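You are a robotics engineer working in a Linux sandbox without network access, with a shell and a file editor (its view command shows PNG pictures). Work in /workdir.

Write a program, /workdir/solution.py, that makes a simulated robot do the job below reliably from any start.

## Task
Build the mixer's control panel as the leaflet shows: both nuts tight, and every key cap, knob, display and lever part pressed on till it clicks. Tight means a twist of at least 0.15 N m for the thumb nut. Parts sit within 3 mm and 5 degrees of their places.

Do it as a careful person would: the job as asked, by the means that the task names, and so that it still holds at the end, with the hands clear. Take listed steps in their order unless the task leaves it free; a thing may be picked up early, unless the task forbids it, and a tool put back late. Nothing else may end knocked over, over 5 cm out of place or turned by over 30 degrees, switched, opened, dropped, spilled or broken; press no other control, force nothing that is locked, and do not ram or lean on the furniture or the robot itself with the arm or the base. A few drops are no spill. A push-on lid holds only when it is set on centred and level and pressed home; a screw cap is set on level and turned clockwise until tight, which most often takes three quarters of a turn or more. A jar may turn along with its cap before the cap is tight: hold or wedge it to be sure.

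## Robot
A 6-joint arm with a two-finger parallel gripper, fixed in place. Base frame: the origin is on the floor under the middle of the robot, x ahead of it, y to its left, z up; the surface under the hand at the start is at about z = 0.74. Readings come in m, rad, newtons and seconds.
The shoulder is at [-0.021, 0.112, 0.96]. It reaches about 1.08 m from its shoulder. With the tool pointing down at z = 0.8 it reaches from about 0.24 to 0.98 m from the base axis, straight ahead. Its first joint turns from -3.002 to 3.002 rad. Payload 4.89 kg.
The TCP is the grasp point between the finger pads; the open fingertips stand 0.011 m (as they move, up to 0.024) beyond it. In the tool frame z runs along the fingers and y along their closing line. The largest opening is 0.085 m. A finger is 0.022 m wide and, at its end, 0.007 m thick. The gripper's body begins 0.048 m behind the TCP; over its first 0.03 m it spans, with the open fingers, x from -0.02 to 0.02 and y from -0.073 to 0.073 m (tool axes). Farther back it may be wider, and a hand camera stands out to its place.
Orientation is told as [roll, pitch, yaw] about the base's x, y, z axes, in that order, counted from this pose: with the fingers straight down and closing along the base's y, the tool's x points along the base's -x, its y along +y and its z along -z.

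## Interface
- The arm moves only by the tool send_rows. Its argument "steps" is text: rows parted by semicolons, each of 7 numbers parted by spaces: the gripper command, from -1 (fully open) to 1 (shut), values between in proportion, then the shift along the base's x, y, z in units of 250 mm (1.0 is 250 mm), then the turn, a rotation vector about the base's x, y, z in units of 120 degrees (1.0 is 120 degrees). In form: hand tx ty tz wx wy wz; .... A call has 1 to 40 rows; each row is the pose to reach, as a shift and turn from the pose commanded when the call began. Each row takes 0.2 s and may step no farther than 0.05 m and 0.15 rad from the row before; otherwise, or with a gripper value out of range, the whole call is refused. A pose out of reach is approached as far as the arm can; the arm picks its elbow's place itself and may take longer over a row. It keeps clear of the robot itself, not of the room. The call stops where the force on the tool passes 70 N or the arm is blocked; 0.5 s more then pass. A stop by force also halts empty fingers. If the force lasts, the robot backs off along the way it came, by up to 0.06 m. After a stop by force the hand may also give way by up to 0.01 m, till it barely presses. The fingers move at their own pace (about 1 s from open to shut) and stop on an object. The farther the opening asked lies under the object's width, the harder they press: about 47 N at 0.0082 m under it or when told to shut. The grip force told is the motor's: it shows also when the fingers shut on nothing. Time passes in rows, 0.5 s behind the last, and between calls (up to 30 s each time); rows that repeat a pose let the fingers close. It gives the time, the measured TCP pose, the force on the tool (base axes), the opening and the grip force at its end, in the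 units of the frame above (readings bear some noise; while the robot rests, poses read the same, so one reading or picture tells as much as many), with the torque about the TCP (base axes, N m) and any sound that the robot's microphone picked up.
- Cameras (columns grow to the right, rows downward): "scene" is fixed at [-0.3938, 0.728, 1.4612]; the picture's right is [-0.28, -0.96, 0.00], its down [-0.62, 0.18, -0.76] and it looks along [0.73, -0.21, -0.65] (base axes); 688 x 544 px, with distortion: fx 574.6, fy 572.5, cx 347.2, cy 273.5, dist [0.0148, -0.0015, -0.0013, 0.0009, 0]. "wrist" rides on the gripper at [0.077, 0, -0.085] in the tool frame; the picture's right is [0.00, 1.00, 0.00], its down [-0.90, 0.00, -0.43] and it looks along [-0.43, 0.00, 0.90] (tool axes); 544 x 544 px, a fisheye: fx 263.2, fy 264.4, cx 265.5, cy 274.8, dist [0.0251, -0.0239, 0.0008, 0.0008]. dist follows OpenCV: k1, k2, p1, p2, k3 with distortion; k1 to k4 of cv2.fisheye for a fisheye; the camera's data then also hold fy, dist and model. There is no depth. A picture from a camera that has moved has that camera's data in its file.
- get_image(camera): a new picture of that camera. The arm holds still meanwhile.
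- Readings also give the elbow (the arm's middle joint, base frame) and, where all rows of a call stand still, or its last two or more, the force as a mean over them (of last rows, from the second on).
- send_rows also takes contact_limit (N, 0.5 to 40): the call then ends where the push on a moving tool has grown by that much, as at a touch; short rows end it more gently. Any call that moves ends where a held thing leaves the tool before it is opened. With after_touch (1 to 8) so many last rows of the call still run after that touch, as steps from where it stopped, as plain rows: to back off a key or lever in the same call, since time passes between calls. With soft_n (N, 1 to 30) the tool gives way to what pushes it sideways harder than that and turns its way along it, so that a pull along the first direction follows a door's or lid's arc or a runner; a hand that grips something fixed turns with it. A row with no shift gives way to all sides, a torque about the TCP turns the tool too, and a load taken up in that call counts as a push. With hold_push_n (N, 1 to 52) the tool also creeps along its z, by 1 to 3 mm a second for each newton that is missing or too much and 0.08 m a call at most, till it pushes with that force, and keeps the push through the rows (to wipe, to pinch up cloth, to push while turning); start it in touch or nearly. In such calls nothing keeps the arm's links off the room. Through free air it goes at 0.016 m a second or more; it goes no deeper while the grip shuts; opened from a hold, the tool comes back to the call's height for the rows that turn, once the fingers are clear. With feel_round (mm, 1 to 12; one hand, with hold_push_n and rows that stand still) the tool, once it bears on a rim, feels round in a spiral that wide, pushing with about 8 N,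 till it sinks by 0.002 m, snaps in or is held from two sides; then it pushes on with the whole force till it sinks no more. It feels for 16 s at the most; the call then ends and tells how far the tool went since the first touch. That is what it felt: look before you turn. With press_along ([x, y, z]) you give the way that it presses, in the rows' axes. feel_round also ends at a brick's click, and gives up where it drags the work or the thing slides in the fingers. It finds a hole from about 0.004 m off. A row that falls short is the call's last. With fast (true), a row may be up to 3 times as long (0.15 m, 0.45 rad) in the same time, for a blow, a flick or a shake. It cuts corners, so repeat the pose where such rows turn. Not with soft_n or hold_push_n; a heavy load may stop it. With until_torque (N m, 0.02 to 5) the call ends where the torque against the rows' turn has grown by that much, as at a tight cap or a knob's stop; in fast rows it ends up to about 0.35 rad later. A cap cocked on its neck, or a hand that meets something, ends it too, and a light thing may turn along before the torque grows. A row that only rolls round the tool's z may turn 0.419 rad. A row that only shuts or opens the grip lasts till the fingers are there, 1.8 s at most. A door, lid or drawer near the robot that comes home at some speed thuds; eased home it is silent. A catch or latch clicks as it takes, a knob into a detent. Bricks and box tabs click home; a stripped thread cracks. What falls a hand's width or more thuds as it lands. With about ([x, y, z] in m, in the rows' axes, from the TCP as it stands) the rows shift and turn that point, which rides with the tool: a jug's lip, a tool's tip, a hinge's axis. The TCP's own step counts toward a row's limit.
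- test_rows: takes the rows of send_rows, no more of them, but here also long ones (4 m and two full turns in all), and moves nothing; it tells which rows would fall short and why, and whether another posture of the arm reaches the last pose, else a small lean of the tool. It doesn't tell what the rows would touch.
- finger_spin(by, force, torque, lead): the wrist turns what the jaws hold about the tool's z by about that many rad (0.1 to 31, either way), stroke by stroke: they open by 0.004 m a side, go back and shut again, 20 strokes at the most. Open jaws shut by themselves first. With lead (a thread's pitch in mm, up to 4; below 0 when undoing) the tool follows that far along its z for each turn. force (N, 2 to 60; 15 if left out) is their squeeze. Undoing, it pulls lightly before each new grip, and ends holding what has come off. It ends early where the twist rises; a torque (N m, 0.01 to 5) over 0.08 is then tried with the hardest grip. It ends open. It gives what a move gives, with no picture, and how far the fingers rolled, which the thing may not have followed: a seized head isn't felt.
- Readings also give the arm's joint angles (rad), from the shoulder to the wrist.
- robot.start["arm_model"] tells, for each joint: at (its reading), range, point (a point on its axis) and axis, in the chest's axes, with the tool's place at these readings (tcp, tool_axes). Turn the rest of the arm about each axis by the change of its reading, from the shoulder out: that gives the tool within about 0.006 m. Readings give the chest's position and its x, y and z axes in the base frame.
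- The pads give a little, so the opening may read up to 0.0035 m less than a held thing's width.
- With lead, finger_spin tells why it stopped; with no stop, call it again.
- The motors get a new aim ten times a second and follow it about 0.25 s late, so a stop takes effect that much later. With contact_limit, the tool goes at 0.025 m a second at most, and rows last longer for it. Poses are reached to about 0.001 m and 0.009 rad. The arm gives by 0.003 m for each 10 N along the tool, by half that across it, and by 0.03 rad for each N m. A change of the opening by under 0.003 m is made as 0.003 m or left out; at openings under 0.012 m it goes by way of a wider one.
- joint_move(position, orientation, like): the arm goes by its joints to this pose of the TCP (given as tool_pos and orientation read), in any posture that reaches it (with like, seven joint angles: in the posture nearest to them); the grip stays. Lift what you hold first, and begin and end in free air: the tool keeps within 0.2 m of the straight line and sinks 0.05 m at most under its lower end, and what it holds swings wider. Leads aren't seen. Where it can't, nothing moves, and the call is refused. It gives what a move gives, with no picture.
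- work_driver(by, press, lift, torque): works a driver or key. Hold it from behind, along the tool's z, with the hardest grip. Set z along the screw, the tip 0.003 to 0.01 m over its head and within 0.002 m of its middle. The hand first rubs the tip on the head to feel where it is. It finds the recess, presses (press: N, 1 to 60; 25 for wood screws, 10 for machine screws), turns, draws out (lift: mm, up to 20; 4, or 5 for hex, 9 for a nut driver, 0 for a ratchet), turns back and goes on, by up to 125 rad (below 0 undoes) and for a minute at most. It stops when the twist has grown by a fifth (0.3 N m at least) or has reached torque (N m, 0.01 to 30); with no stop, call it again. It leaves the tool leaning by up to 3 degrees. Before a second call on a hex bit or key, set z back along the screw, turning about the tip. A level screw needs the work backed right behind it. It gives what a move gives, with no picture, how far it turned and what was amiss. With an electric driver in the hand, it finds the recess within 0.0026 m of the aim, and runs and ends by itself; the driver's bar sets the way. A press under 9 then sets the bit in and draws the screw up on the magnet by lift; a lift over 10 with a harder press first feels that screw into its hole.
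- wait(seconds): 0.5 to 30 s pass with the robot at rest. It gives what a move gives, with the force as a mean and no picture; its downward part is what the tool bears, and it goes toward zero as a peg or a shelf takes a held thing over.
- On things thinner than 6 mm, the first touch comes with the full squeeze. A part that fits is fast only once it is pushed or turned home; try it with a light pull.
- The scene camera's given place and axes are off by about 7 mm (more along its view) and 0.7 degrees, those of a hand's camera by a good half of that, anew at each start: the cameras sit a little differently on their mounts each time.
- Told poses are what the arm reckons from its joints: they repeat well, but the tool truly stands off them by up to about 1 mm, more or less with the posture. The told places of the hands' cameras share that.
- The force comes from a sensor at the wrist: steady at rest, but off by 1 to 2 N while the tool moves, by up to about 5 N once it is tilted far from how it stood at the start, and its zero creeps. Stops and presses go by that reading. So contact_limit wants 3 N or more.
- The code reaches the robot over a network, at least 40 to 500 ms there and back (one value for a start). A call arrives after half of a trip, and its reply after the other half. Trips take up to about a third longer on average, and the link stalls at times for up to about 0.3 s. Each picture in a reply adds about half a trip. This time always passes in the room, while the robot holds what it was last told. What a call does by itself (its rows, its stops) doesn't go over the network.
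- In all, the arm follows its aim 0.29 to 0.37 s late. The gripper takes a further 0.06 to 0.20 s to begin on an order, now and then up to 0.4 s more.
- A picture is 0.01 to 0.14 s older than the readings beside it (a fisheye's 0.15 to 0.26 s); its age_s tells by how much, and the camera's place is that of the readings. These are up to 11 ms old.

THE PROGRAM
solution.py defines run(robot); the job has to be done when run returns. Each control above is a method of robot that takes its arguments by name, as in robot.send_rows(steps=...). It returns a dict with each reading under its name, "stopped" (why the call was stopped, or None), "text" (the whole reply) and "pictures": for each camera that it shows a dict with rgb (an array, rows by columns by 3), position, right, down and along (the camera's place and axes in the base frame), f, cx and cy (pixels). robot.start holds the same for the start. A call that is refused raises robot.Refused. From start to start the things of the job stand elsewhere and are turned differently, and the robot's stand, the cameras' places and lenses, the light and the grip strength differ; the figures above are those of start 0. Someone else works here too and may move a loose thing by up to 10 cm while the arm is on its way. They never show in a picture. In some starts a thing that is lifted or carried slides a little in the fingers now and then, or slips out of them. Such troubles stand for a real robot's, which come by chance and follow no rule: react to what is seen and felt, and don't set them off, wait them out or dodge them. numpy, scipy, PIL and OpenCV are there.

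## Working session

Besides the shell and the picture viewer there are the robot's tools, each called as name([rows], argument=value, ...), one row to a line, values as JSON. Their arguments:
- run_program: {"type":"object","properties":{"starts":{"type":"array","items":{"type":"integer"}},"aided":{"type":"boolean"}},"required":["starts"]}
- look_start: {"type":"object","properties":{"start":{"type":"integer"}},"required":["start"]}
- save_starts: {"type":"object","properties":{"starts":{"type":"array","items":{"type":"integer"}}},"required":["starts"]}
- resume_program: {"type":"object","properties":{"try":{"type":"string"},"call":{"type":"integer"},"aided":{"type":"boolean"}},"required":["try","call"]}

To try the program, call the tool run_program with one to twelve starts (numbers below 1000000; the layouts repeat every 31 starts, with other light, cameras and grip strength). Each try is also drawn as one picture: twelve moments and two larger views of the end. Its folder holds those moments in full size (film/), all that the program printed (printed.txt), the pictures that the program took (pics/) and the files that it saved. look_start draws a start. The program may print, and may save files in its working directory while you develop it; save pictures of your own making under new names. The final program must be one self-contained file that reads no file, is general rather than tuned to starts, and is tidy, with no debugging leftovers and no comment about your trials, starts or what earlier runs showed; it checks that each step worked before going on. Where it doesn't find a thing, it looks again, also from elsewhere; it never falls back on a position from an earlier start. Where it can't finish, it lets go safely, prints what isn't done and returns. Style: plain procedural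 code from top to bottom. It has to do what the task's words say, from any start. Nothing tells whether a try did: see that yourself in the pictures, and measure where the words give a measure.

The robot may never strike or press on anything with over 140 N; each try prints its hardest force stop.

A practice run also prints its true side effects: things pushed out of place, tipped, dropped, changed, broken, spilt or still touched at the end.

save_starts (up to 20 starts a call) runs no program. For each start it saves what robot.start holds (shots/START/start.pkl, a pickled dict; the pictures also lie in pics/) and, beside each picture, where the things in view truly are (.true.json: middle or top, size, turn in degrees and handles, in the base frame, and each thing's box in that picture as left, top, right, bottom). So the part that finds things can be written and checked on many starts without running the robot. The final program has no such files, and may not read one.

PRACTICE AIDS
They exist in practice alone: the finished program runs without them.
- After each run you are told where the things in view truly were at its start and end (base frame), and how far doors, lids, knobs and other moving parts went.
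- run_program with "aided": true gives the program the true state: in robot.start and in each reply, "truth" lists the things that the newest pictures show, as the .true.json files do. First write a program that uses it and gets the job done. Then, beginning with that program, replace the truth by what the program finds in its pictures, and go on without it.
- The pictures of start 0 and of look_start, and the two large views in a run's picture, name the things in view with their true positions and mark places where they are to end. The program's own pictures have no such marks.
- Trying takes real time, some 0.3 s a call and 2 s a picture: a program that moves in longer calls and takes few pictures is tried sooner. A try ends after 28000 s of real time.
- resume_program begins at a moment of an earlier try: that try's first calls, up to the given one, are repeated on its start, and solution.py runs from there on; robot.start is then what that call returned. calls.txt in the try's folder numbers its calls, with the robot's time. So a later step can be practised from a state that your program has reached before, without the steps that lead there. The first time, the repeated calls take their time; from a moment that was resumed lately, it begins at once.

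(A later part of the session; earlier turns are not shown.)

run_program(starts=[46,64,111,118,104,77,100,91,93,96])

```text
start 46: the program ran to its end; ended at 1194 s after 452 calls; force stops 0; side effects: none; picture: runs/028_start46/film.png
truly, at the start (base frame, m): panel chassis middle [0.437, 0.612, 0.764], turned -45.0 degrees; face plate middle [0.203, 0.976, 0.756], turned -47.0 degrees; thumb nut middle [0.454, 0.784, 0.748], turned -9.0 degrees; thumb nut middle [0.659, 0.526, 0.748], turned 115.0 degrees; red key cap middle [0.181, 0.594, 0.747], turned 47.0 degrees; red key cap middle [0.107, 0.836, 0.747], turned -152.0 degrees; red key cap middle [0.341, 0.825, 0.747], turned -137.0 degrees; red key cap middle [0.378, 0.484, 0.747], turned -27.0 degrees; green key cap middle [0.668, 0.623, 0.747], turned -54.0 degrees; green key cap middle [0.722, 0.484, 0.747], turned -140.0 degrees; green key cap middle [0.479, 0.737, 0.747], turned -84.0 degrees; green key cap middle [0.718, 0.343, 0.747], turned -157.0 degrees; white key cap middle [0.461, 0.365, 0.747], turned 125.0 degrees; yellow key cap middle [0.755, 0.412, 0.747], turned -18.0 degrees; blue key cap middle [0.578, 0.465, 0.747], turned -99.0 degrees; audio knob middle [0.277, 0.557, 0.749], turned -164.0 degrees
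truly, at the end (base frame, m): panel chassis middle [0.437, 0.612, 0.764], turned -45.0 degrees; face plate middle [0.438, 0.612, 0.789], turned -45.0 degrees; thumb nut middle [0.554, 0.576, 0.784], turned -127.0 degrees; thumb nut middle [0.402, 0.73, 0.784], turned -168.0 degrees; red key cap middle [0.384, 0.654, 0.785], turned 135.0 degrees; red key cap middle [0.404, 0.634, 0.785], turned -135.0 degrees; red key cap middle [0.424, 0.614, 0.785], turned -44.0 degrees; red key cap middle [0.364, 0.674, 0.785], turned 45.0 degrees; green key cap middle [0.392, 0.583, 0.785], turned 45.0 degrees; green key cap middle [0.353, 0.623, 0.785], turned -44.0 degrees; green key cap middle [0.373, 0.603, 0.785], turned 45.0 degrees; green key cap middle [0.333, 0.643, 0.785], turned -45.0 degrees; white key cap middle [0.419, 0.557, 0.785], turned -134.0 degrees; yellow key cap middle [0.44, 0.536, 0.785], turned -135.0 degrees; blue key cap middle [0.46, 0.577, 0.785], turned -45.0 degrees; audio knob middle [0.492, 0.622, 0.786], turned -105.0 degrees
calls 453 real s 2154 in calls 2035

start 64: the program ran to its end; ended at 1286 s after 461 calls; force stops 0; side effects: none; picture: runs/028_start64/film.png
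truly, at the start (base frame, m): panel chassis middle [0.567, 0.543, 0.764], turned -45.0 degrees; face plate middle [0.392, 0.918, 0.756], turned -41.0 degrees; thumb nut middle [0.728, 0.588, 0.748], turned -118.0 degrees; thumb nut middle [0.47, 0.371, 0.748], turned -158.0 degrees; red key cap middle [0.338, 0.6, 0.747], turned -170.0 degrees; red key cap middle [0.173, 0.776, 0.747], turned 84.0 degrees; red key cap middle [0.344, 0.688, 0.747], turned 78.0 degrees; red key cap middle [0.399, 0.477, 0.747], turned -87.0 degrees; green key cap middle [0.889, 0.318, 0.747], turned -28.0 degrees; green key cap middle [0.48, 0.464, 0.747], turned 87.0 degrees; green key cap middle [0.824, 0.41, 0.747], turned -52.0 degrees; green key cap middle [0.668, 0.379, 0.747], turned 155.0 degrees; white key cap middle [0.664, 0.646, 0.747], turned -132.0 degrees; yellow key cap middle [0.708, 0.15, 0.747], turned 23.0 degrees; blue key cap middle [0.721, 0.431, 0.747], turned 3.0 degrees; audio knob middle [0.531, 0.332, 0.749], turned 149.0 degrees
truly, at the end (base frame, m): panel chassis middle [0.567, 0.543, 0.764], turned -45.0 degrees; face plate middle [0.568, 0.543, 0.789], turned -45.0 degrees; thumb nut middle [0.684, 0.508, 0.784], turned 145.0 degrees; thumb nut middle [0.532, 0.661, 0.784], turned 94.0 degrees; red key cap middle [0.514, 0.585, 0.785], turned 45.0 degrees; red key cap middle [0.554, 0.546, 0.785], turned -45.0 degrees; red key cap middle [0.534, 0.565, 0.785], turned -45.0 degrees; red key cap middle [0.494, 0.605, 0.785], turned 135.0 degrees; green key cap middle [0.523, 0.514, 0.785], turned -45.0 degrees; green key cap middle [0.463, 0.574, 0.785], turned 135.0 degrees; green key cap middle [0.503, 0.534, 0.785], turned -135.0 degrees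; green key cap middle [0.483, 0.554, 0.785], turned 136.0 degrees; white key cap middle [0.549, 0.488, 0.785], turned 135.0 degrees; yellow key cap middle [0.57, 0.467, 0.785], turned -45.0 degrees; blue key cap middle [0.59, 0.509, 0.785], turned -45.0 degrees; audio knob middle [0.646, 0.529, 0.786], turned 74.0 degrees
calls 462 real s 2310 in calls 2194

start 111: the program ran to its end; ended at 1346 s after 486 calls; force stops 0; side effects: none; picture: runs/028_start111/film.png
truly, at the start (base frame, m): panel chassis middle [0.495, 0.608, 0.764], turned -45.0 degrees; face plate middle [0.299, 0.951, 0.756], turned -36.0 degrees; thumb nut middle [0.674, 0.521, 0.748], turned 153.0 degrees; thumb nut middle [0.387, 0.449, 0.748], turned -140.0 degrees; red key cap middle [0.541, 0.839, 0.747], turned -2.0 degrees; red key cap middle [0.21, 0.84, 0.747], turned 57.0 degrees; red key cap middle [0.191, 0.653, 0.747], turned 13.0 degrees; red key cap middle [0.287, 0.638, 0.747], turned -134.0 degrees; green key cap middle [0.566, 0.403, 0.747], turned -175.0 degrees; green key cap middle [0.836, 0.489, 0.747], turned -133.0 degrees; green key cap middle [0.42, 0.47, 0.747], turned 133.0 degrees; green key cap middle [0.592, 0.239, 0.747], turned -67.0 degrees; white key cap middle [0.648, 0.434, 0.747], turned 103.0 degrees; yellow key cap middle [0.611, 0.352, 0.747], turned -131.0 degrees; blue key cap middle [0.712, 0.378, 0.747], turned -50.0 degrees; audio knob middle [0.681, 0.587, 0.749], turned 141.0 degrees
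truly, at the end (base frame, m): panel chassis middle [0.495, 0.608, 0.764], turned -45.0 degrees; face plate middle [0.495, 0.608, 0.789], turned -45.0 degrees; thumb nut middle [0.613, 0.573, 0.784], turned 53.0 degrees; thumb nut middle [0.46, 0.726, 0.784], turned -80.0 degrees; red key cap middle [0.482, 0.61, 0.785], turned -44.0 degrees; red key cap middle [0.462, 0.63, 0.785], turned 135.0 degrees; red key cap middle [0.442, 0.65, 0.785], turned 45.0 degrees; red key cap middle [0.422, 0.67, 0.785], turned -45.0 degrees; green key cap middle [0.431, 0.599, 0.785], turned -45.0 degrees; green key cap middle [0.451, 0.579, 0.785], turned -45.0 degrees; green key cap middle [0.411, 0.619, 0.785], turned -135.0 degrees; green key cap middle [0.391, 0.639, 0.785], turned 46.0 degrees; white key cap middle [0.477, 0.553, 0.785], turned 45.0 degrees; yellow key cap middle [0.498, 0.532, 0.785], turned 136.0 degrees; blue key cap middle [0.519, 0.574, 0.785], turned -135.0 degrees; audio knob middle [0.55, 0.618, 0.786], turned 58.0 degrees
calls 487 real s 2227 in calls 2124

start 118: the program ran to its end; ended at 1277 s after 484 calls; force stops 0; side effects: none; picture: runs/028_start118/film.png
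truly, at the start (base frame, m): panel chassis middle [0.548, 0.514, 0.764], turned 129.0 degrees; face plate middle [0.343, 0.802, 0.756], turned -42.0 degrees; thumb nut middle [0.763, 0.509, 0.748], turned 140.0 degrees; thumb nut middle [0.927, 0.543, 0.748], turned 137.0 degrees; red key cap middle [0.226, 0.629, 0.747], turned -103.0 degrees; red key cap middle [0.154, 0.735, 0.747], turned 156.0 degrees; red key cap middle [0.233, 0.715, 0.747], turned 142.0 degrees; red key cap middle [0.662, 0.619, 0.747], turned 140.0 degrees; green key cap middle [0.722, 0.281, 0.747], turned -136.0 degrees; green key cap middle [0.765, 0.319, 0.747], turned -179.0 degrees; green key cap middle [0.603, 0.652, 0.747], turned 154.0 degrees; green key cap middle [0.546, 0.758, 0.747], turned -123.0 degrees; white key cap middle [0.641, 0.341, 0.747], turned 140.0 degrees; yellow key cap middle [0.832, 0.523, 0.747], turned 4.0 degrees; blue key cap middle [0.679, 0.378, 0.747], turned -92.0 degrees; audio knob middle [0.354, 0.474, 0.749], turned 73.0 degrees
truly, at the end (base frame, m): panel chassis middle [0.548, 0.514, 0.764], turned 129.0 degrees; face plate middle [0.548, 0.515, 0.789], turned 128.0 degrees; thumb nut middle [0.57, 0.394, 0.784], turned -10.0 degrees; thumb nut middle [0.435, 0.562, 0.784], turned -139.0 degrees; red key cap middle [0.614, 0.445, 0.785], turned 128.0 degrees; red key cap middle [0.579, 0.489, 0.785], turned 39.0 degrees; red key cap middle [0.596, 0.467, 0.785], turned 39.0 degrees; red key cap middle [0.561, 0.511, 0.785], turned 38.0 degrees; green key cap middle [0.648, 0.472, 0.785], turned 128.0 degrees; green key cap middle [0.631, 0.494, 0.785], turned 128.0 degrees; green key cap middle [0.613, 0.516, 0.785], turned 38.0 degrees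; green key cap middle [0.596, 0.538, 0.785], turned 129.0 degrees; white key cap middle [0.572, 0.567, 0.785], turned 39.0 degrees; yellow key cap middle [0.554, 0.59, 0.785], turned 129.0 degrees; blue key cap middle [0.529, 0.551, 0.785], turned -51.0 degrees; audio knob middle [0.492, 0.51, 0.786], turned 144.0 degrees
calls 485 real s 2198 in calls 2093

start 104: the program ran to its end; ended at 3618 s after 1470 calls; force stops 0; side effects: none; picture: runs/028_start104/film.png
truly, at the start (base frame, m): panel chassis middle [0.555, 0.547, 0.764], turned -53.0 degrees; face plate middle [0.34, 0.915, 0.756], turned 144.0 degrees; thumb nut middle [0.458, 0.37, 0.748], turned 128.0 degrees; thumb nut middle [0.798, 0.243, 0.748], turned 64.0 degrees; red key cap middle [0.318, 0.63, 0.747], turned -84.0 degrees; red key cap middle [0.263, 0.679, 0.747], turned 28.0 degrees; red key cap middle [0.296, 0.577, 0.747], turned -152.0 degrees; red key cap middle [0.389, 0.659, 0.747], turned -26.0 degrees; green key cap middle [0.746, 0.226, 0.747], turned -170.0 degrees; green key cap middle [0.948, 0.56, 0.747], turned -9.0 degrees; green key cap middle [0.703, 0.649, 0.747], turned 85.0 degrees; green key cap middle [0.39, 0.48, 0.747], turned -167.0 degrees; white key cap middle [0.752, 0.481, 0.747], turned -83.0 degrees; yellow key cap middle [0.762, 0.589, 0.747], turned 91.0 degrees; blue key cap middle [0.61, 0.676, 0.747], turned 106.0 degrees; audio knob middle [0.502, 0.793, 0.749], turned -149.0 degrees
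truly, at the end (base frame, m): panel chassis middle [0.557, 0.555, 0.764], turned -57.0 degrees; face plate middle [0.556, 0.555, 0.789], turned -57.0 degrees; thumb nut middle [0.546, 0.677, 0.784], turned -168.0 degrees; thumb nut middle [0.664, 0.496, 0.784], turned -23.0 degrees; red key cap middle [0.513, 0.607, 0.785], turned -57.0 degrees; red key cap middle [0.529, 0.583, 0.785], turned 123.0 degrees; red key cap middle [0.498, 0.63, 0.785], turned -57.0 degrees; red key cap middle [0.544, 0.56, 0.785], turned 33.0 degrees; green key cap middle [0.476, 0.583, 0.785], turned -57.0 degrees; green key cap middle [0.507, 0.536, 0.785], turned 123.0 degrees; green key cap middle [0.492, 0.559, 0.785], turned 123.0 degrees; green key cap middle [0.461, 0.606, 0.785], turned -57.0 degrees; white key cap middle [0.527, 0.505, 0.785], turned 33.0 degrees; yellow key cap middle [0.543, 0.48, 0.785], turned -147.0 degrees; blue key cap middle [0.572, 0.516, 0.785], turned -147.0 degrees; audio knob middle [0.502, 0.793, 0.749], turned -149.0 degrees
Stopped because no knob part can be found. Not fitted: knob, display, stem, grip.
calls 1471 real s 4566 in calls 4049

start 77: the program ran to its end; ended at 1438 s after 532 calls; force stops 0; side effects: none; picture: runs/028_start77/film.png
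truly, at the start (base frame, m): panel chassis middle [0.437, 0.612, 0.764], turned -45.0 degrees; face plate middle [0.203, 0.976, 0.756], turned -47.0 degrees; thumb nut middle [0.454, 0.784, 0.748], turned -9.0 degrees; thumb nut middle [0.659, 0.526, 0.748], turned 115.0 degrees; red key cap middle [0.181, 0.594, 0.747], turned 47.0 degrees; red key cap middle [0.107, 0.836, 0.747], turned -152.0 degrees; red key cap middle [0.341, 0.825, 0.747], turned -137.0 degrees; red key cap middle [0.378, 0.484, 0.747], turned -27.0 degrees; green key cap middle [0.668, 0.623, 0.747], turned -54.0 degrees; green key cap middle [0.722, 0.484, 0.747], turned -140.0 degrees; green key cap middle [0.479, 0.737, 0.747], turned -84.0 degrees; green key cap middle [0.718, 0.343, 0.747], turned -157.0 degrees; white key cap middle [0.461, 0.365, 0.747], turned 125.0 degrees; yellow key cap middle [0.755, 0.412, 0.747], turned -18.0 degrees; blue key cap middle [0.578, 0.465, 0.747], turned -99.0 degrees; audio knob middle [0.277, 0.557, 0.749], turned -164.0 degrees
truly, at the end (base frame, m): panel chassis middle [0.436, 0.609, 0.764], turned -46.0 degrees; face plate middle [0.437, 0.61, 0.789], turned -46.0 degrees; thumb nut middle [0.552, 0.571, 0.784], turned -131.0 degrees; thumb nut middle [0.403, 0.728, 0.784], turned -171.0 degrees; red key cap middle [0.384, 0.652, 0.785], turned 134.0 degrees; red key cap middle [0.403, 0.632, 0.785], turned -136.0 degrees; red key cap middle [0.422, 0.612, 0.785], turned -47.0 degrees; red key cap middle [0.364, 0.673, 0.785], turned 44.0 degrees; green key cap middle [0.391, 0.581, 0.785], turned 44.0 degrees; green key cap middle [0.352, 0.622, 0.785], turned -47.0 degrees; green key cap middle [0.371, 0.602, 0.785], turned 44.0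 degrees; green key cap middle [0.333, 0.642, 0.785], turned -46.0 degrees; white key cap middle [0.416, 0.555, 0.785], turned -136.0 degrees; yellow key cap middle [0.437, 0.533, 0.785], turned 44.0 degrees; blue key cap middle [0.458, 0.574, 0.785], turned 134.0 degrees; audio knob middle [0.491, 0.618, 0.786], turned -107.0 degrees
calls 533 real s 2502 in calls 2396

start 100: the program ran to its end; ended at 1361 s after 511 calls; force stops 0; side effects: none; picture: runs/028_start100/film.png
truly, at the start (base frame, m): panel chassis middle [0.48, 0.611, 0.764], turned 44.0 degrees; face plate middle [0.356, 0.896, 0.756], turned 64.0 degrees; thumb nut middle [0.564, 0.485, 0.748], turned 84.0 degrees; thumb nut middle [0.574, 0.537, 0.748], turned 41.0 degrees; red key cap middle [0.189, 0.599, 0.747], turned 151.0 degrees; red key cap middle [0.182, 0.782, 0.747], turned -24.0 degrees; red key cap middle [0.366, 0.436, 0.747], turned 130.0 degrees; red key cap middle [0.246, 0.542, 0.747], turned -128.0 degrees; green key cap middle [0.774, 0.461, 0.747], turned 148.0 degrees; green key cap middle [0.647, 0.588, 0.747], turned -176.0 degrees; green key cap middle [0.696, 0.182, 0.747], turned -145.0 degrees; green key cap middle [0.645, 0.415, 0.747], turned -16.0 degrees; white key cap middle [0.919, 0.371, 0.747], turned 41.0 degrees; yellow key cap middle [0.736, 0.34, 0.747], turned 95.0 degrees; blue key cap middle [0.592, 0.376, 0.747], turned -145.0 degrees; audio knob middle [0.445, 0.322, 0.749], turned -8.0 degrees
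truly, at the end (base frame, m): panel chassis middle [0.48, 0.61, 0.764], turned 43.0 degrees; face plate middle [0.48, 0.609, 0.789], turned 43.0 degrees; thumb nut middle [0.362, 0.578, 0.784], turned -73.0 degrees; thumb nut middle [0.52, 0.726, 0.784], turned -38.0 degrees; red key cap middle [0.457, 0.577, 0.785], turned 133.0 degrees; red key cap middle [0.478, 0.596, 0.785], turned -47.0 degrees; red key cap middle [0.416, 0.539, 0.785], turned 133.0 degrees; red key cap middle [0.437, 0.558, 0.785], turned -137.0 degrees; green key cap middle [0.487, 0.545, 0.785], turned 133.0 degrees; green key cap middle [0.508, 0.564, 0.785], turned -137.0 degrees; green key cap middle [0.446, 0.507, 0.785], turned -137.0 degrees; green key cap middle [0.467, 0.526, 0.785], turned -47.0 degrees; white key cap middle [0.535, 0.589, 0.785], turned 43.0 degrees; yellow key cap middle [0.557, 0.61, 0.785], turned 133.0 degrees; blue key cap middle [0.516, 0.632, 0.785], turned -137.0 degrees; audio knob middle [0.472, 0.665, 0.786], turned -13.0 degrees
calls 512 real s 2285 in calls 2163

start 91: the program ran to its end; ended at 1288 s after 482 calls; force stops 1, the hardest at 70 N; side effects: none; picture: runs/028_start91/film.png
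truly, at the start (base frame, m): panel chassis middle [0.454, 0.567, 0.764], turned 58.0 degrees; face plate middle [0.277, 0.773, 0.756], turned -45.0 degrees; thumb nut middle [0.724, 0.418, 0.748], turned 79.0 degrees; thumb nut middle [0.404, 0.359, 0.748], turned 113.0 degrees; red key cap middle [0.169, 0.541, 0.747], turned -51.0 degrees; red key cap middle [0.281, 0.435, 0.747], turned 99.0 degrees; red key cap middle [0.165, 0.594, 0.747], turned -42.0 degrees; red key cap middle [0.227, 0.574, 0.747], turned -88.0 degrees; green key cap middle [0.425, 0.296, 0.747], turned -44.0 degrees; green key cap middle [0.765, 0.166, 0.747], turned -99.0 degrees; green key cap middle [0.653, 0.099, 0.747], turned 0.0 degrees; green key cap middle [0.639, 0.206, 0.747], turned 5.0 degrees; white key cap middle [0.808, 0.387, 0.747], turned -104.0 degrees; yellow key cap middle [0.484, 0.312, 0.747], turned 93.0 degrees; blue key cap middle [0.564, 0.359, 0.747], turned 21.0 degrees; audio knob middle [0.182, 0.659, 0.749], turned -25.0 degrees
truly, at the end (base frame, m): panel chassis middle [0.454, 0.567, 0.764], turned 58.0 degrees; face plate middle [0.455, 0.568, 0.789], turned 58.0 degrees; thumb nut middle [0.462, 0.689, 0.784], turned 99.0 degrees; thumb nut middle [0.348, 0.506, 0.784], turned 111.0 degrees; red key cap middle [0.426, 0.506, 0.785], turned -32.0 degrees; red key cap middle [0.411, 0.482, 0.785], turned 58.0 degrees; red key cap middle [0.455, 0.553, 0.785], turned -32.0 degrees; red key cap middle [0.44, 0.53, 0.785], turned -122.0 degrees; green key cap middle [0.448, 0.459, 0.785], turned -32.0 degrees; green key cap middle [0.493, 0.53, 0.785], turned -32.0 degrees; green key cap middle [0.463, 0.483, 0.785], turned 59.0 degrees; green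 key cap middle [0.478, 0.506, 0.785], turned 58.0 degrees; white key cap middle [0.512, 0.562, 0.785], turned -32.0 degrees; yellow key cap middle [0.528, 0.587, 0.785], turned 148.0 degrees; blue key cap middle [0.483, 0.598, 0.785], turned 57.0 degrees; audio knob middle [0.45, 0.647, 0.786], turned -44.0 degrees
calls 483 real s 2235 in calls 2125

start 93: the program ran to its end; ended at 1402 s after 539 calls; force stops 0; side effects: none; picture: runs/028_start93/film.png
truly, at the start (base frame, m): panel chassis middle [0.362, 0.57, 0.764], turned -40.0 degrees; face plate middle [0.269, 0.949, 0.756], turned -117.0 degrees; thumb nut middle [0.541, 0.6, 0.748], turned -76.0 degrees; thumb nut middle [0.524, 0.655, 0.748], turned -71.0 degrees; red key cap middle [0.056, 0.633, 0.747], turned 42.0 degrees; red key cap middle [0.27, 0.447, 0.747], turned 120.0 degrees; red key cap middle [0.151, 0.635, 0.747], turned 89.0 degrees; red key cap middle [0.112, 0.79, 0.747], turned 123.0 degrees; green key cap middle [0.414, 0.281, 0.747], turned -167.0 degrees; green key cap middle [0.673, 0.455, 0.747], turned 90.0 degrees; green key cap middle [0.512, 0.379, 0.747], turned 119.0 degrees; green key cap middle [0.567, 0.515, 0.747], turned 45.0 degrees; white key cap middle [0.631, 0.403, 0.747], turned 46.0 degrees; yellow key cap middle [0.457, 0.249, 0.747], turned -142.0 degrees; blue key cap middle [0.656, 0.248, 0.747], turned -125.0 degrees; audio knob middle [0.46, 0.41, 0.749], turned 94.0 degrees
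truly, at the end (base frame, m): panel chassis middle [0.364, 0.571, 0.764], turned -39.0 degrees; face plate middle [0.365, 0.571, 0.789], turned -39.0 degrees; thumb nut middle [0.316, 0.684, 0.784], turned 141.0 degrees; thumb nut middle [0.485, 0.549, 0.784], turned -179.0 degrees; red key cap middle [0.307, 0.607, 0.785], turned 51.0 degrees; red key cap middle [0.285, 0.624, 0.785], turned -128.0 degrees; red key cap middle [0.329, 0.589, 0.785], turned 141.0 degrees; red key cap middle [0.351, 0.572, 0.785], turned 141.0 degrees; green key cap middle [0.258, 0.59, 0.785], turned -39.0 degrees; green key cap middle [0.323, 0.537, 0.785], turned -129.0 degrees; green key cap middle [0.279, 0.572, 0.785], turned -128.0 degrees; green key cap middle [0.301, 0.555, 0.785], turned 142.0 degrees; white key cap middle [0.352, 0.514, 0.785], turned -39.0 degrees; yellow key cap middle [0.375, 0.495, 0.785], turned -129.0 degrees; blue key cap middle [0.391, 0.539, 0.785], turned 141.0 degrees; audio knob middle [0.418, 0.587, 0.786], turned -51.0 degrees
calls 540 real s 2414 in calls 2297

start 96: the program ran to its end; ended at 1385 s after 515 calls; force stops 0; side effects: none; picture: runs/028_start96/film.png
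truly, at the start (base frame, m): panel chassis middle [0.479, 0.522, 0.764], turned 36.0 degrees; face plate middle [0.347, 0.955, 0.756], turned -152.0 degrees; thumb nut middle [0.439, 0.724, 0.748], turned 154.0 degrees; thumb nut middle [0.739, 0.362, 0.748], turned -176.0 degrees; red key cap middle [0.335, 0.727, 0.747], turned -32.0 degrees; red key cap middle [0.107, 0.727, 0.747], turned -109.0 degrees; red key cap middle [0.513, 0.764, 0.747], turned 119.0 degrees; red key cap middle [0.254, 0.757, 0.747], turned 106.0 degrees; green key cap middle [0.689, 0.604, 0.747], turned -144.0 degrees; green key cap middle [0.732, 0.3, 0.747], turned 108.0 degrees; green key cap middle [0.938, 0.374, 0.747], turned 174.0 degrees; green key cap middle [0.763, 0.585, 0.747], turned 117.0 degrees; white key cap middle [0.799, 0.535, 0.747], turned -80.0 degrees; yellow key cap middle [0.652, 0.448, 0.747], turned 135.0 degrees; blue key cap middle [0.67, 0.528, 0.747], turned 92.0 degrees; audio knob middle [0.349, 0.638, 0.749], turned -79.0 degrees
truly, at the end (base frame, m): panel chassis middle [0.479, 0.522, 0.764], turned 36.0 degrees; face plate middle [0.48, 0.522, 0.789], turned 36.0 degrees; thumb nut middle [0.532, 0.632, 0.784], turned 114.0 degrees; thumb nut middle [0.357, 0.505, 0.784], turned 42.0 degrees; red key cap middle [0.429, 0.476, 0.785], turned -54.0 degrees; red key cap middle [0.407, 0.46, 0.785], turned -144.0 degrees; red key cap middle [0.475, 0.509, 0.785], turned 126.0 degrees; red key cap middle [0.452, 0.493, 0.785], turned 36.0 degrees; green key cap middle [0.455, 0.441, 0.785], turned -143.0 degrees; green key cap middle [0.432, 0.424, 0.785], turned 126.0 degrees; green key cap middle [0.5, 0.473, 0.785], turned -144.0 degrees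; green key cap middle [0.478, 0.457, 0.785], turned 126.0 degrees; white key cap middle [0.53, 0.495, 0.785], turned -54.0 degrees; yellow key cap middle [0.555, 0.513, 0.785], turned 126.0 degrees; blue key cap middle [0.517, 0.54, 0.785], turned 126.0 degrees; audio knob middle [0.478, 0.578, 0.786], turned -103.0 degrees
calls 516 real s 2270 in calls 2163
```

```bash
cd /workdir; ls runs | tail -20; wc -l src/*; cat runs/028_start104/printed.txt; wc -l runs/028_start104/dbg.txt; ls runs/028_start104 | head -30
```

```text
026_start229
026_start230
026_start239
026_start241
026_start249
026_start252
026_start253
026_start46
027_start46
027_start80
028_start100
028_start104
028_start111
028_start118
028_start46
028_start64
028_start77
028_start91
028_start93
028_start96
  276 src/a_core.py
   84 src/b_cam.py
  185 src/c_fit.py
  153 src/d_spot.py
  239 src/e_plan.py
  287 src/f_look.py
  393 src/g_job.py
 1617 total
Stopped because no knob part can be found. Not fitted: knob, display, stem, grip.
calls 1471 real s 4566 in calls 4049
340 runs/028_start104/dbg.txt
calls.txt
dbg.txt
film
film.png
log.pkl
pics
printed.txt
solution.py
```

```bash
cd /workdir; cat src/a_core.py src/d_spot.py
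```

```text
"""Builds the mixer's control panel in the leaflet's order.

Lengths are in mm and angles in degrees. A pose of the hand is (x, y, z, yaw, lean, side): lean tips
the fingers forward about their closing line, side tips them along it. A place of a thing is
(x, y, z, yaw, pitch, roll) in the same form, taken at the middle of its foot.

Things are found by matching their known shapes to the wrist camera's pictures. A RuntimeError means
that a step has to be begun anew, a LookupError that the job can't be finished.
"""
from functools import cache
from itertools import pairwise, product
from types import SimpleNamespace

import cv2
import numpy as np
from scipy.optimize import least_squares
from scipy.spatial.transform import Rotation

job = SimpleNamespace()  # what is known about the robot and the bench while the program runs


# ------------------------------------------------------------------ geometry

DOWN = np.diag([-1.0, 1.0, -1.0])


def turn(vector):
    """The matrix of a rotation vector."""
    return Rotation.from_rotvec(np.radians(vector)).as_matrix()


def wrap(angle, period=360.0):
    return (angle + period / 2) % period - period / 2


def at(x=0.0, y=0.0, z=0.0, yaw=0.0, pitch=0.0, roll=0.0):
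    return np.array([x, y, z, yaw, pitch, roll], float)


def frame(place):
    """The axes of a place, as columns."""
    return turn([0, 0, place[3]]) @ turn([place[5], -place[4], 0])


def place_of(point, axes):
    """The place that has this origin and these axes."""
    _, _, z, w = Rotation.from_matrix(axes).as_quat()
    yaw = wrap(2 * np.degrees(np.arctan2(z, w)))
    tip = Rotation.from_matrix(turn([0, 0, -yaw]) @ axes).as_rotvec(degrees=True)
    return np.array([*point, yaw, -tip[1], tip[0]])


def to_base(place, points):
    return np.asarray(points, float) @ frame(place).T + place[:3]


def to_local(place, points):
    return (np.asarray(points, float) - place[:3]) @ frame(place)


def compose(outer, inner):
    """Where a place lies that is given in the axes of another."""
    return place_of(to_base(outer, inner[:3]), frame(outer) @ frame(inner))


def inverse(place):
    return place_of(to_local(place, np.zeros(3)), frame(place).T)


def raised(pose, height):
    return pose + at(z=height)


def apart(a, b):
    """The distance between two places as seen from above."""
    return np.hypot(a[0] - b[0], a[1] - b[1])


# ------------------------------------------------------------------ the kit


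def solid(x, y, low, high, length, width=None, edges=None, shade=0):
    """An upright box, or a cylinder where no width is given.

    edges names those to look for in a picture: the "outline", the "top", "all" that show, the "far"
    edges of the top, the near edges of a "hole", or the rim of a dark "mouth". shade is 1 where it is
    brighter than its surroundings and -1 where it is darker.
    """
    if width is None:
        angles = np.arange(24) * np.pi / 12
        ring = np.c_[np.cos(angles), np.sin(angles)] * length / 2
    else:
        ring = np.array([[1, 1], [-1, 1], [-1, -1], [1, -1]]) * [length / 2, width / 2]
    corners = np.array([[x + a, y + b, z] for z in (low, high) for a, b in ring])
    return SimpleNamespace(corners=corners, edges=edges, shade=shade)


def moved(solids, place):
    return [SimpleNamespace(**{**vars(s), "corners": to_base(place, s.corners)}) for s in solids]


def corners_of(solids, place):
    return [to_base(place, s.corners) for s in solids]


def extent(solids):
    corners = np.vstack([s.corners for s in solids])
    return corners.min(0), corners.max(0)


CAP_COLOURS = ("red", "green", "blue", "white", "yellow")
KEYS = [("red", x, -8) for x in (-95, -67, -39, -11)] + [("green", x, -52) for x in (-95, -67, -39, -11)]
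KEYS += [("blue", 41, -8), ("white", 26, -52), ("yellow", 56, -52)]
STUDS, SHAFTS, HEADER, LEVER = [(-108, 58), (108, 58)], [(32, 46), (66, 46)], (-30, 46), (96, -31)
RIM = 33.0  # the height at which the chassis carries the face plate

# The leaflet's steps after the face plate: the part, its seat on the chassis, and the top of what takes it.
STEPS = [("nut", at(x, y, 36), 48) for x, y in STUDS]
STEPS += [(colour, at(x, y, 37), 42.8) for colour, x, y in KEYS]
STEPS += [("knob", at(x, y, 36.6), 46.5) for x, y in SHAFTS]
STEPS += [("display", at(*HEADER, 36), 44), ("stem", at(*LEVER, 38), 49), ("grip", at(*LEVER, 83), 90)]

POSTS = {(x, y): [solid(x, y, 27, 37.6, 15, 15, "outline", -1), solid(x, y, 37.6, 42.8, 9.2, 9.2, "top", 1)]
         for _, x, y in KEYS}
POSTS |= {p: [solid(*p, 27, 34, 12, None, "top", 1), solid(*p, 34, 48, 5.2, None, "outline")] for p in STUDS}
POSTS |= {p: [solid(*p, 27, 36, 10.3, None, "top", 1), solid(*p, 36, 46.5, 4.8, None, "outline")] for p in SHAFTS}
POSTS[HEADER] = [solid(*HEADER, 27, 37.5, 52, 16, "outline", -1), solid(*HEADER, 37.5, 44, 38, 6, "top", 1)]
POSTS[LEVER] = [solid(*LEVER, 27, 38, 20, 26, "top"), solid(*LEVER, 38, 49, 8, 8, "top")]

CUTOUTS = {(x, y): solid(x, y, 0, 3, 18, 18, "hole") for _, x, y in KEYS}
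CUTOUTS |= {p: solid(*p, 0, 3, 7.4, None, "hole") for p in STUDS}
CUTOUTS |= {p: solid(*p, 0, 3, 15, None, "hole") for p in SHAFTS}
CUTOUTS |= {HEADER: solid(*HEADER, 0, 3, 55, 19, "hole"), LEVER: solid(*LEVER, 0, 3, 23, 29, "hole")}
HANDLES = [solid(x, -15, 22, 31, 9, 79) for x in (-130, 130)]
HANDLES += [solid(x, y, 3, 22, 11) for x in (-130, 130) for y in (-50, 20)]


def socket(length, width=None):
    """The dark mouth in a part's foot."""
    return solid(0, 0, 0, -0.1, length, width, "mouth", -1)


# Each part's x runs along the finger pads and its y along their closing line.
SHAPES = {colour: [solid(0, 0, 0, 14.3, 19, 19, "outline"), socket(9.5, 9.5)] for colour in CAP_COLOURS}
SHAPES |= {
    "nut": [solid(0, 0, 4, 16.2, 21.8, None, "all"), solid(0, 0, 0, 4, 13.4, None, "all"), socket(6.5),
            solid(0, 0, 16.1, 16.2, 6.5, None, "mouth", -1)],
    "knob": [solid(0, 0, 0, 17.8, 19.2, None, "outline", -1), solid(0, 0, 18, 18.3, 15.2, None, "top", 1), socket(6)],
    "display": [solid(0, 0, 0, 14.7, 71.4, 31.4, "outline", -1), solid(0, 0, 14.7, 15, 63.3, 23.2, "top", 1),
                socket(39, 7)],
    "grip": [solid(0, 0, 0, 19.6, 19.4, 19.4, "outline", -1), socket(8.5, 8.5),
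             *moved([solid(0, 0, -28.7, 28.7, 18.6, None, "outline", -1)], at(z=9.8, pitch=90))],
    "stem": [solid(0, 0, 0, 20, 17.6, 17.6, "all"), solid(0, 0, 20, 45, 11.6, 11.6, "all"),
             solid(0, 0, 45, 52, 8, 8, "all"), socket(8.5, 8.5)],
    "plate": [solid(0, 0, 0, 3, 280, 160, "far"), *CUTOUTS.values(), *HANDLES],
    "chassis": [solid(0, 0, 0, 27, 280, 160), solid(0, 0, RIM - 0.2, RIM, 280, 160, "far", -1),
                *(s for post in POSTS.values() for s in post)],
    "leaflet": moved([solid(0, 158, -0.2, 0, 420, 300, "top"), solid(126, 53, -0.2, 0, 120, 68, "top", -1),
                      solid(0, 146, -0.2, 0, 402, 87, "top")], at(roll=60)),
    "bench": [solid(0, 0, -0.2, 0, 1200, 700, "top", 1)],
}

# The turn after which an upright part looks the same, and the ways in which it can lie, the usual one first.
PERIODS = dict.fromkeys((*CAP_COLOURS, "stem"), 90) | {"nut": 15, "knob": 15, "display": 180, "grip": 180}
LIES = dict.fromkeys(PERIODS, (0, 1, 2)) | {"nut": (0, 0.5, 1, 2), "stem": (1, 0)}


@cache
def resting(kind, lie):
    """A part's place, from the middle of its footprint, by its lie: the quarter turns that it is tipped over.

    Each turn is about y, so a long part that isn't upright lies along y.
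    """
    place = compose(at(pitch=-90 * lie), at(yaw=90 * (lie > 0 and PERIODS[kind] == 180)))
    low, high = extent(moved(SHAPES[kind], place))
    return place - at(*(low + high)[:2] / 2, low[2])


def shape_of(thing):
    return moved(SHAPES[thing.kind], resting(thing.kind, thing.lie))


def size_of(thing):
    return np.ptp(extent(shape_of(thing)), axis=0)


def period_of(thing):
    """The turn after which a part on the table looks the same."""
    return 360 if thing.lie % 2 else PERIODS[thing.kind]


# ------------------------------------------------------------------ readings and plain moves


def note(reply):
    """Keeps the readings of a reply."""
    job.reply = reply
    axes = Rotation.from_euler("xyz", reply["orientation"]).as_matrix()
    job.pose = place_of(1000 * np.array(reply["tool_pos"]), axes)
    job.width = 1000 * reply["grip_width"]
    job.sounds += " " + str(reply.get("heard") or "")
    return reply


def bearing(point):
    """The direction of a point from the shoulder."""
    return np.degrees(np.arctan2(point[1] - job.shoulder[1], point[0] - job.shoulder[0]))


def unwound(pose):
    """The same pose with its yaw counted the way the wrist can turn."""
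    pose = np.array(pose, float)
    ahead = bearing(pose) - 10
    pose[3] = ahead + wrap(pose[3] - ahead)
    return pose


def held_places():
    """Where the held thing may be, in the axes of the hand's pose: an unsure hold may let it hang lower."""
    return [raised(job.held.place, -drop) for drop in np.arange(0, job.hang + 1, 10)] if job.held else []


def between(waypoints, step=45.0):
    """Poses along a way, turning about the middle of what the hand holds."""
    pivot, poses = job.held.place[:3] if job.held else np.zeros(3), []
    for a, b in pairwise(waypoints):
        a, b = (np.r_[to_base(pose, pivot), unwound(pose)[3:]] for pose in (a, b))
        swing = np.linalg.norm(b[3:] - a[3:])
        length = np.linalg.norm(b[:3] - a[:3]) + np.radians(swing) * np.linalg.norm(pivot)
        count = int(np.ceil(max(length / step, swing / 8, 0.001)))
        poses += [np.r_[to_base(p, -pivot), p[3:]] for p in np.linspace(a, b, count + 1)[1:]]
    return poses


def send(poses, **options):
    """Sends poses as the rows of one call."""
    grip = np.clip(1 - 2 * job.opening / 85, -1, 1)
    rows = []
    for pose in poses:
        swing = Rotation.from_matrix(frame(pose) @ frame(job.pose).T).as_rotvec(degrees=True)
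        rows.append(" ".join("%.6f" % v for v in (grip, *(pose[:3] - job.pose[:3]) / 250, *swing / 120)))
    return note(job.robot.send_rows(steps="; ".join(rows), **options))


def move(*waypoints, step=45.0, rest=1, **options):
    """Goes through the waypoints; tells whether it got there without a stop."""
    poses = between([job.pose, *waypoints], step)
    poses += poses[-1:] * rest
    while poses:
        near = np.linalg.norm(np.array(poses)[:, 3:] - poses[0][3:], axis=1) < 150
        count = min(40, len(poses) if near.all() else np.argmin(near))
        if send(poses[:count], **options)["stopped"]:
            return False
        poses = poses[count:]
    return np.linalg.norm(job.pose[:3] - waypoints[-1][:3]) < 15


def go(*waypoints, **options):
    """A move that has to arrive, with the grip on what the hand holds unchanged."""
    if not move(*waypoints, **options):
        raise RuntimeError("a move fell short: %s" % (job.reply["stopped"] or "out of reach"))
    if job.held and abs(job.width - job.held.width) > 2.5:
        raise RuntimeError("the grip has changed")


def settle(pose, within=0.3):
    """Trims the hand onto a pose in free air."""
    for _ in range(4):
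        if np.abs(job.pose[:2] - pose[:2]).max() < within and np.abs(wrap(job.pose[3:] - pose[3:])).max() < within:
            break
        go(pose)


def set_opening(opening):
    job.opening = opening
    send([job.pose] * 3)


# ------------------------------------------------------------------ finding the small parts

TABLE_COLOUR = np.array([220, 195, 150], np.float32)
# The middle and half width of each colour's hues, and its least saturation.
HUES = {"red": (0, 14, 0.4), "yellow": (52, 14, 0.5), "green": (115, 40, 0.25), "blue": (218, 20, 0.3)}
EASEL = [[x, y, z] for x in (-210, 210) for y, z in ((0, 0), (154, 267), (175, 0))]


def tint(image):
    """Red and blue against green, which a shadow hardly changes."""
    return np.log((image[..., ::2] + 8) / (image[..., 1:2] + 8))


def masked(view, bodies=()):
    """The same view without what the hand holds, and without the solids of these corners."""
    for place in held_places():
        bodies = [*bodies, *corners_of(SHAPES[job.held.kind], compose(view.pose, place))]
    mask, (axes, eye) = np.zeros_like(view.clear), camera(view)
    for corners in bodies:
        if len(corners) <= 8:
            corners = np.linspace(corners[:, None], corners[None], 9).reshape(-1, 3)
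        rays = (corners - eye) @ axes
        rays = rays[rays[:, 2] > 0]
        if len(rays):
            cv2.fillConvexPoly(mask, cv2.convexHull(to_pixels(view.lens, rays).astype(np.int32)), 1)
    return SimpleNamespace(**{**vars(view), "clear": view.clear & (1 - cv2.dilate(mask, np.ones((5, 5))))})


def large_things():
    """The corners of the solids that hide the table."""
    bodies = [to_base(job.leaflet, EASEL), *corners_of(panel_solids(), job.panel)]
    return bodies if job.plate is None else bodies + corners_of(SHAPES["plate"], job.plate)


def inside_bench(points):
    """How far points lie inside the edge of the table."""
    return (extent(SHAPES["bench"])[1] - np.abs(to_local(job.bench, points)))[..., :2].min(-1)


def disc(size):
    return cv2.getStructuringElement(cv2.MORPH_ELLIPSE, (int(size) | 1,) * 2)


def inside_by(mask, step):
    """How far each pixel lies inside a mask."""
    return cv2.distanceTransform(mask.astype(np.uint8), cv2.DIST_L2, 5) * step


def against_table(image, seen, step):
    """The picture as it would be with the table in its usual colour, and where the table shows."""
    if seen.sum() * step**2 < 2000:
        return image, seen & False
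    light = image.mean(2)
    usual = np.median(image[seen & (light >= 0.7 * np.percentile(light[seen], 90))], axis=0)
    whole = np.where(seen[..., None], image, usual)
    coarse = cv2.resize(whole, None, fx=step / 4, fy=step / 4, interpolation=cv2.INTER_AREA)
    ground = cv2.resize(cv2.medianBlur(coarse.astype(np.uint8), 19), image.shape[1::-1]).astype(np.float32) + 1
    like = (np.linalg.norm(tint(ground) - tint(usual), axis=2) < 0.2) & (ground.mean(2) > 0.62 * usual.mean())
    return image / ground * TABLE_COLOUR, seen & like


def unlike_table(even, table):
    """Where a picture differs from bare table by its colour, its darkness or sharp edges."""
    level, weight = np.log(even + 25), np.float32(table)[..., None].repeat(3, 2) + 1e-4
    fine, coarse = (cv2.GaussianBlur(level * weight, (0, 0), blur) / cv2.GaussianBlur(weight, (0, 0), blur)
                    for blur in (1, 2))
    odd = np.linalg.norm(tint(cv2.GaussianBlur(even, (0, 0), 0.8)) - tint(TABLE_COLOUR), axis=2) > 0.12
    odd |= (even.mean(2) < 95) | (np.abs(fine - coarse).max(2) > 0.035)
    return cv2.morphologyEx(np.uint8(odd & table), cv2.MORPH_CLOSE, disc(5))


def colour_masks(even):
    hue, saturation, light = cv2.cvtColor(even, cv2.COLOR_RGB2HSV).transpose(2, 0, 1)
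    return {name: (np.abs(wrap(hue - middle)) < half) & (saturation > least) & (light > 70)
            for name, (middle, half, least) in HUES.items()}


def name_blob(even, inside, length, width, step):
    """Tells which part a patch of the picture is, by its size and colours."""
    hue, saturation, light = cv2.cvtColor(even, cv2.COLOR_RGB2HSV).transpose(2, 0, 1)
    share, colour = max((mask[inside].mean(), name) for name, mask in colour_masks(even).items())
    if share > (0.12 if length < 45 else 0.5):
        return colour
    if length > 45:
        glass = np.mean(((hue > 140) & (hue < 230) & (saturation > 0.1) & (light > 100))[inside])
        dark = np.mean(light[inside] < 110)
        if glass > 0.15 or (length > 77 and width > 38 and dark > 0.25):
            return "display"
        return "grip" if dark > 0.25 else "stem"
    pit = cv2.morphologyEx(even.mean(2), cv2.MORPH_BLACKHAT, disc(11 / step))
    core = inside_by(inside, step)
    pale = np.mean((saturation < 0.22)[core > 0.4 * core.max()])
    if pale < 0.25 and np.percentile(light[inside], 10) < 150:
        return "knob"
    return "nut" if pit[core > 0.6 * core.max()].max() > 45 else "white"


def hulls(mask):
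    return [cv2.convexHull(o) for o in cv2.findContours(mask, cv2.RETR_EXTERNAL, cv2.CHAIN_APPROX_NONE)[0]]


def filled(outlines, like):
    return cv2.drawContours(np.zeros_like(like), outlines, -1, 1, -1)


def blobs(odd, even, step):
    """The outlines of the patches that stand out; a coloured cap is parted from what it touches."""
    joined = odd & filled([o for o in hulls(odd) if max(cv2.minAreaRect(o)[1]) * step > 38], odd)
    coloured = [cv2.morphologyEx(joined & mask, cv2.MORPH_CLOSE, disc(3)) for mask in colour_masks(even).values()]
    caps = [o for mask in coloured for o in hulls(mask)
            if cv2.contourArea(o) * step**2 > 170 and max(cv2.minAreaRect(o)[1]) * step < 50]
    return caps + hulls(odd & (1 - cv2.dilate(filled(caps, odd), disc(5 + 5 / step))))


def spot(view):
    """The small parts that a picture shows on the table, and a test for points where it shows bare table."""
    eye = camera(view)[1]
    height = eye[2] - job.table
    step = np.clip(height / 280, 0.8, 1.4)
    grid = level_grid(eye, 1.25 * height, step, job.table + 10)
    image, fineness = flatten(masked(view, large_things()), grid)
    on_bench = inside_bench(eye + (grid - eye) * height / (height - 10)) > 1.5 + height / 120
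    even, table = against_table(np.clip(image, 0, 255), on_bench & (fineness > 0), step)
    odd, things = unlike_table(even, table), []
    for outline in blobs(odd, even, step):
        middle, sides, angle = cv2.minAreaRect(outline)
        width, length = np.sort(sides) * step
        if not (12 < width < 52 and 16 < length < 95):
            continue
        x, y, w, h = cv2.boundingRect(outline)
        patch = np.s_[max(y - 6, 0):y + h + 6, max(x - 6, 0):x + w + 6]
        inside = filled([outline], odd)[patch]
        free = np.mean(table[patch][cv2.dilate(inside, np.ones((7, 7))) > inside])
        if free > 0.55 and odd[patch][inside > 0].mean() > 0.5:
            place = at(*(grid[0, 0, :2] + np.array(middle) * step), job.table, angle + 90 * (sides[0] < sides[1]))
            kind = name_blob(even[patch], inside > 0, length, width, step)
            how_well = free**3 * fineness[patch][inside > 0].mean()
            things.append(SimpleNamespace(kind=kind, place=place, fineness=how_well))
            odd[patch] |= inside
    bare = inside_by(table & (odd == 0), step)
    return things, lambda points: lookup(bare, (np.atleast_2d(points)[None, :, :2] - grid[0, 0, :2]) / step)[0]


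def panel_solids():
    """The panel as far as it is built."""
    if not job.plate_on:
        return SHAPES["chassis"]
    taken = {tuple(seat[:2]) for _, seat in job.fitted}
    solids = [solid(0, 0, 0, RIM + 3, 280, 160, "far"), *moved(HANDLES, at(z=RIM))]
    solids += [s for where, post in POSTS.items() if where not in taken for s in post if s.corners[-1, 2] > 37.9]
    return solids + [s for kind, seat in job.fitted for s in moved(SHAPES[kind], seat)]
```

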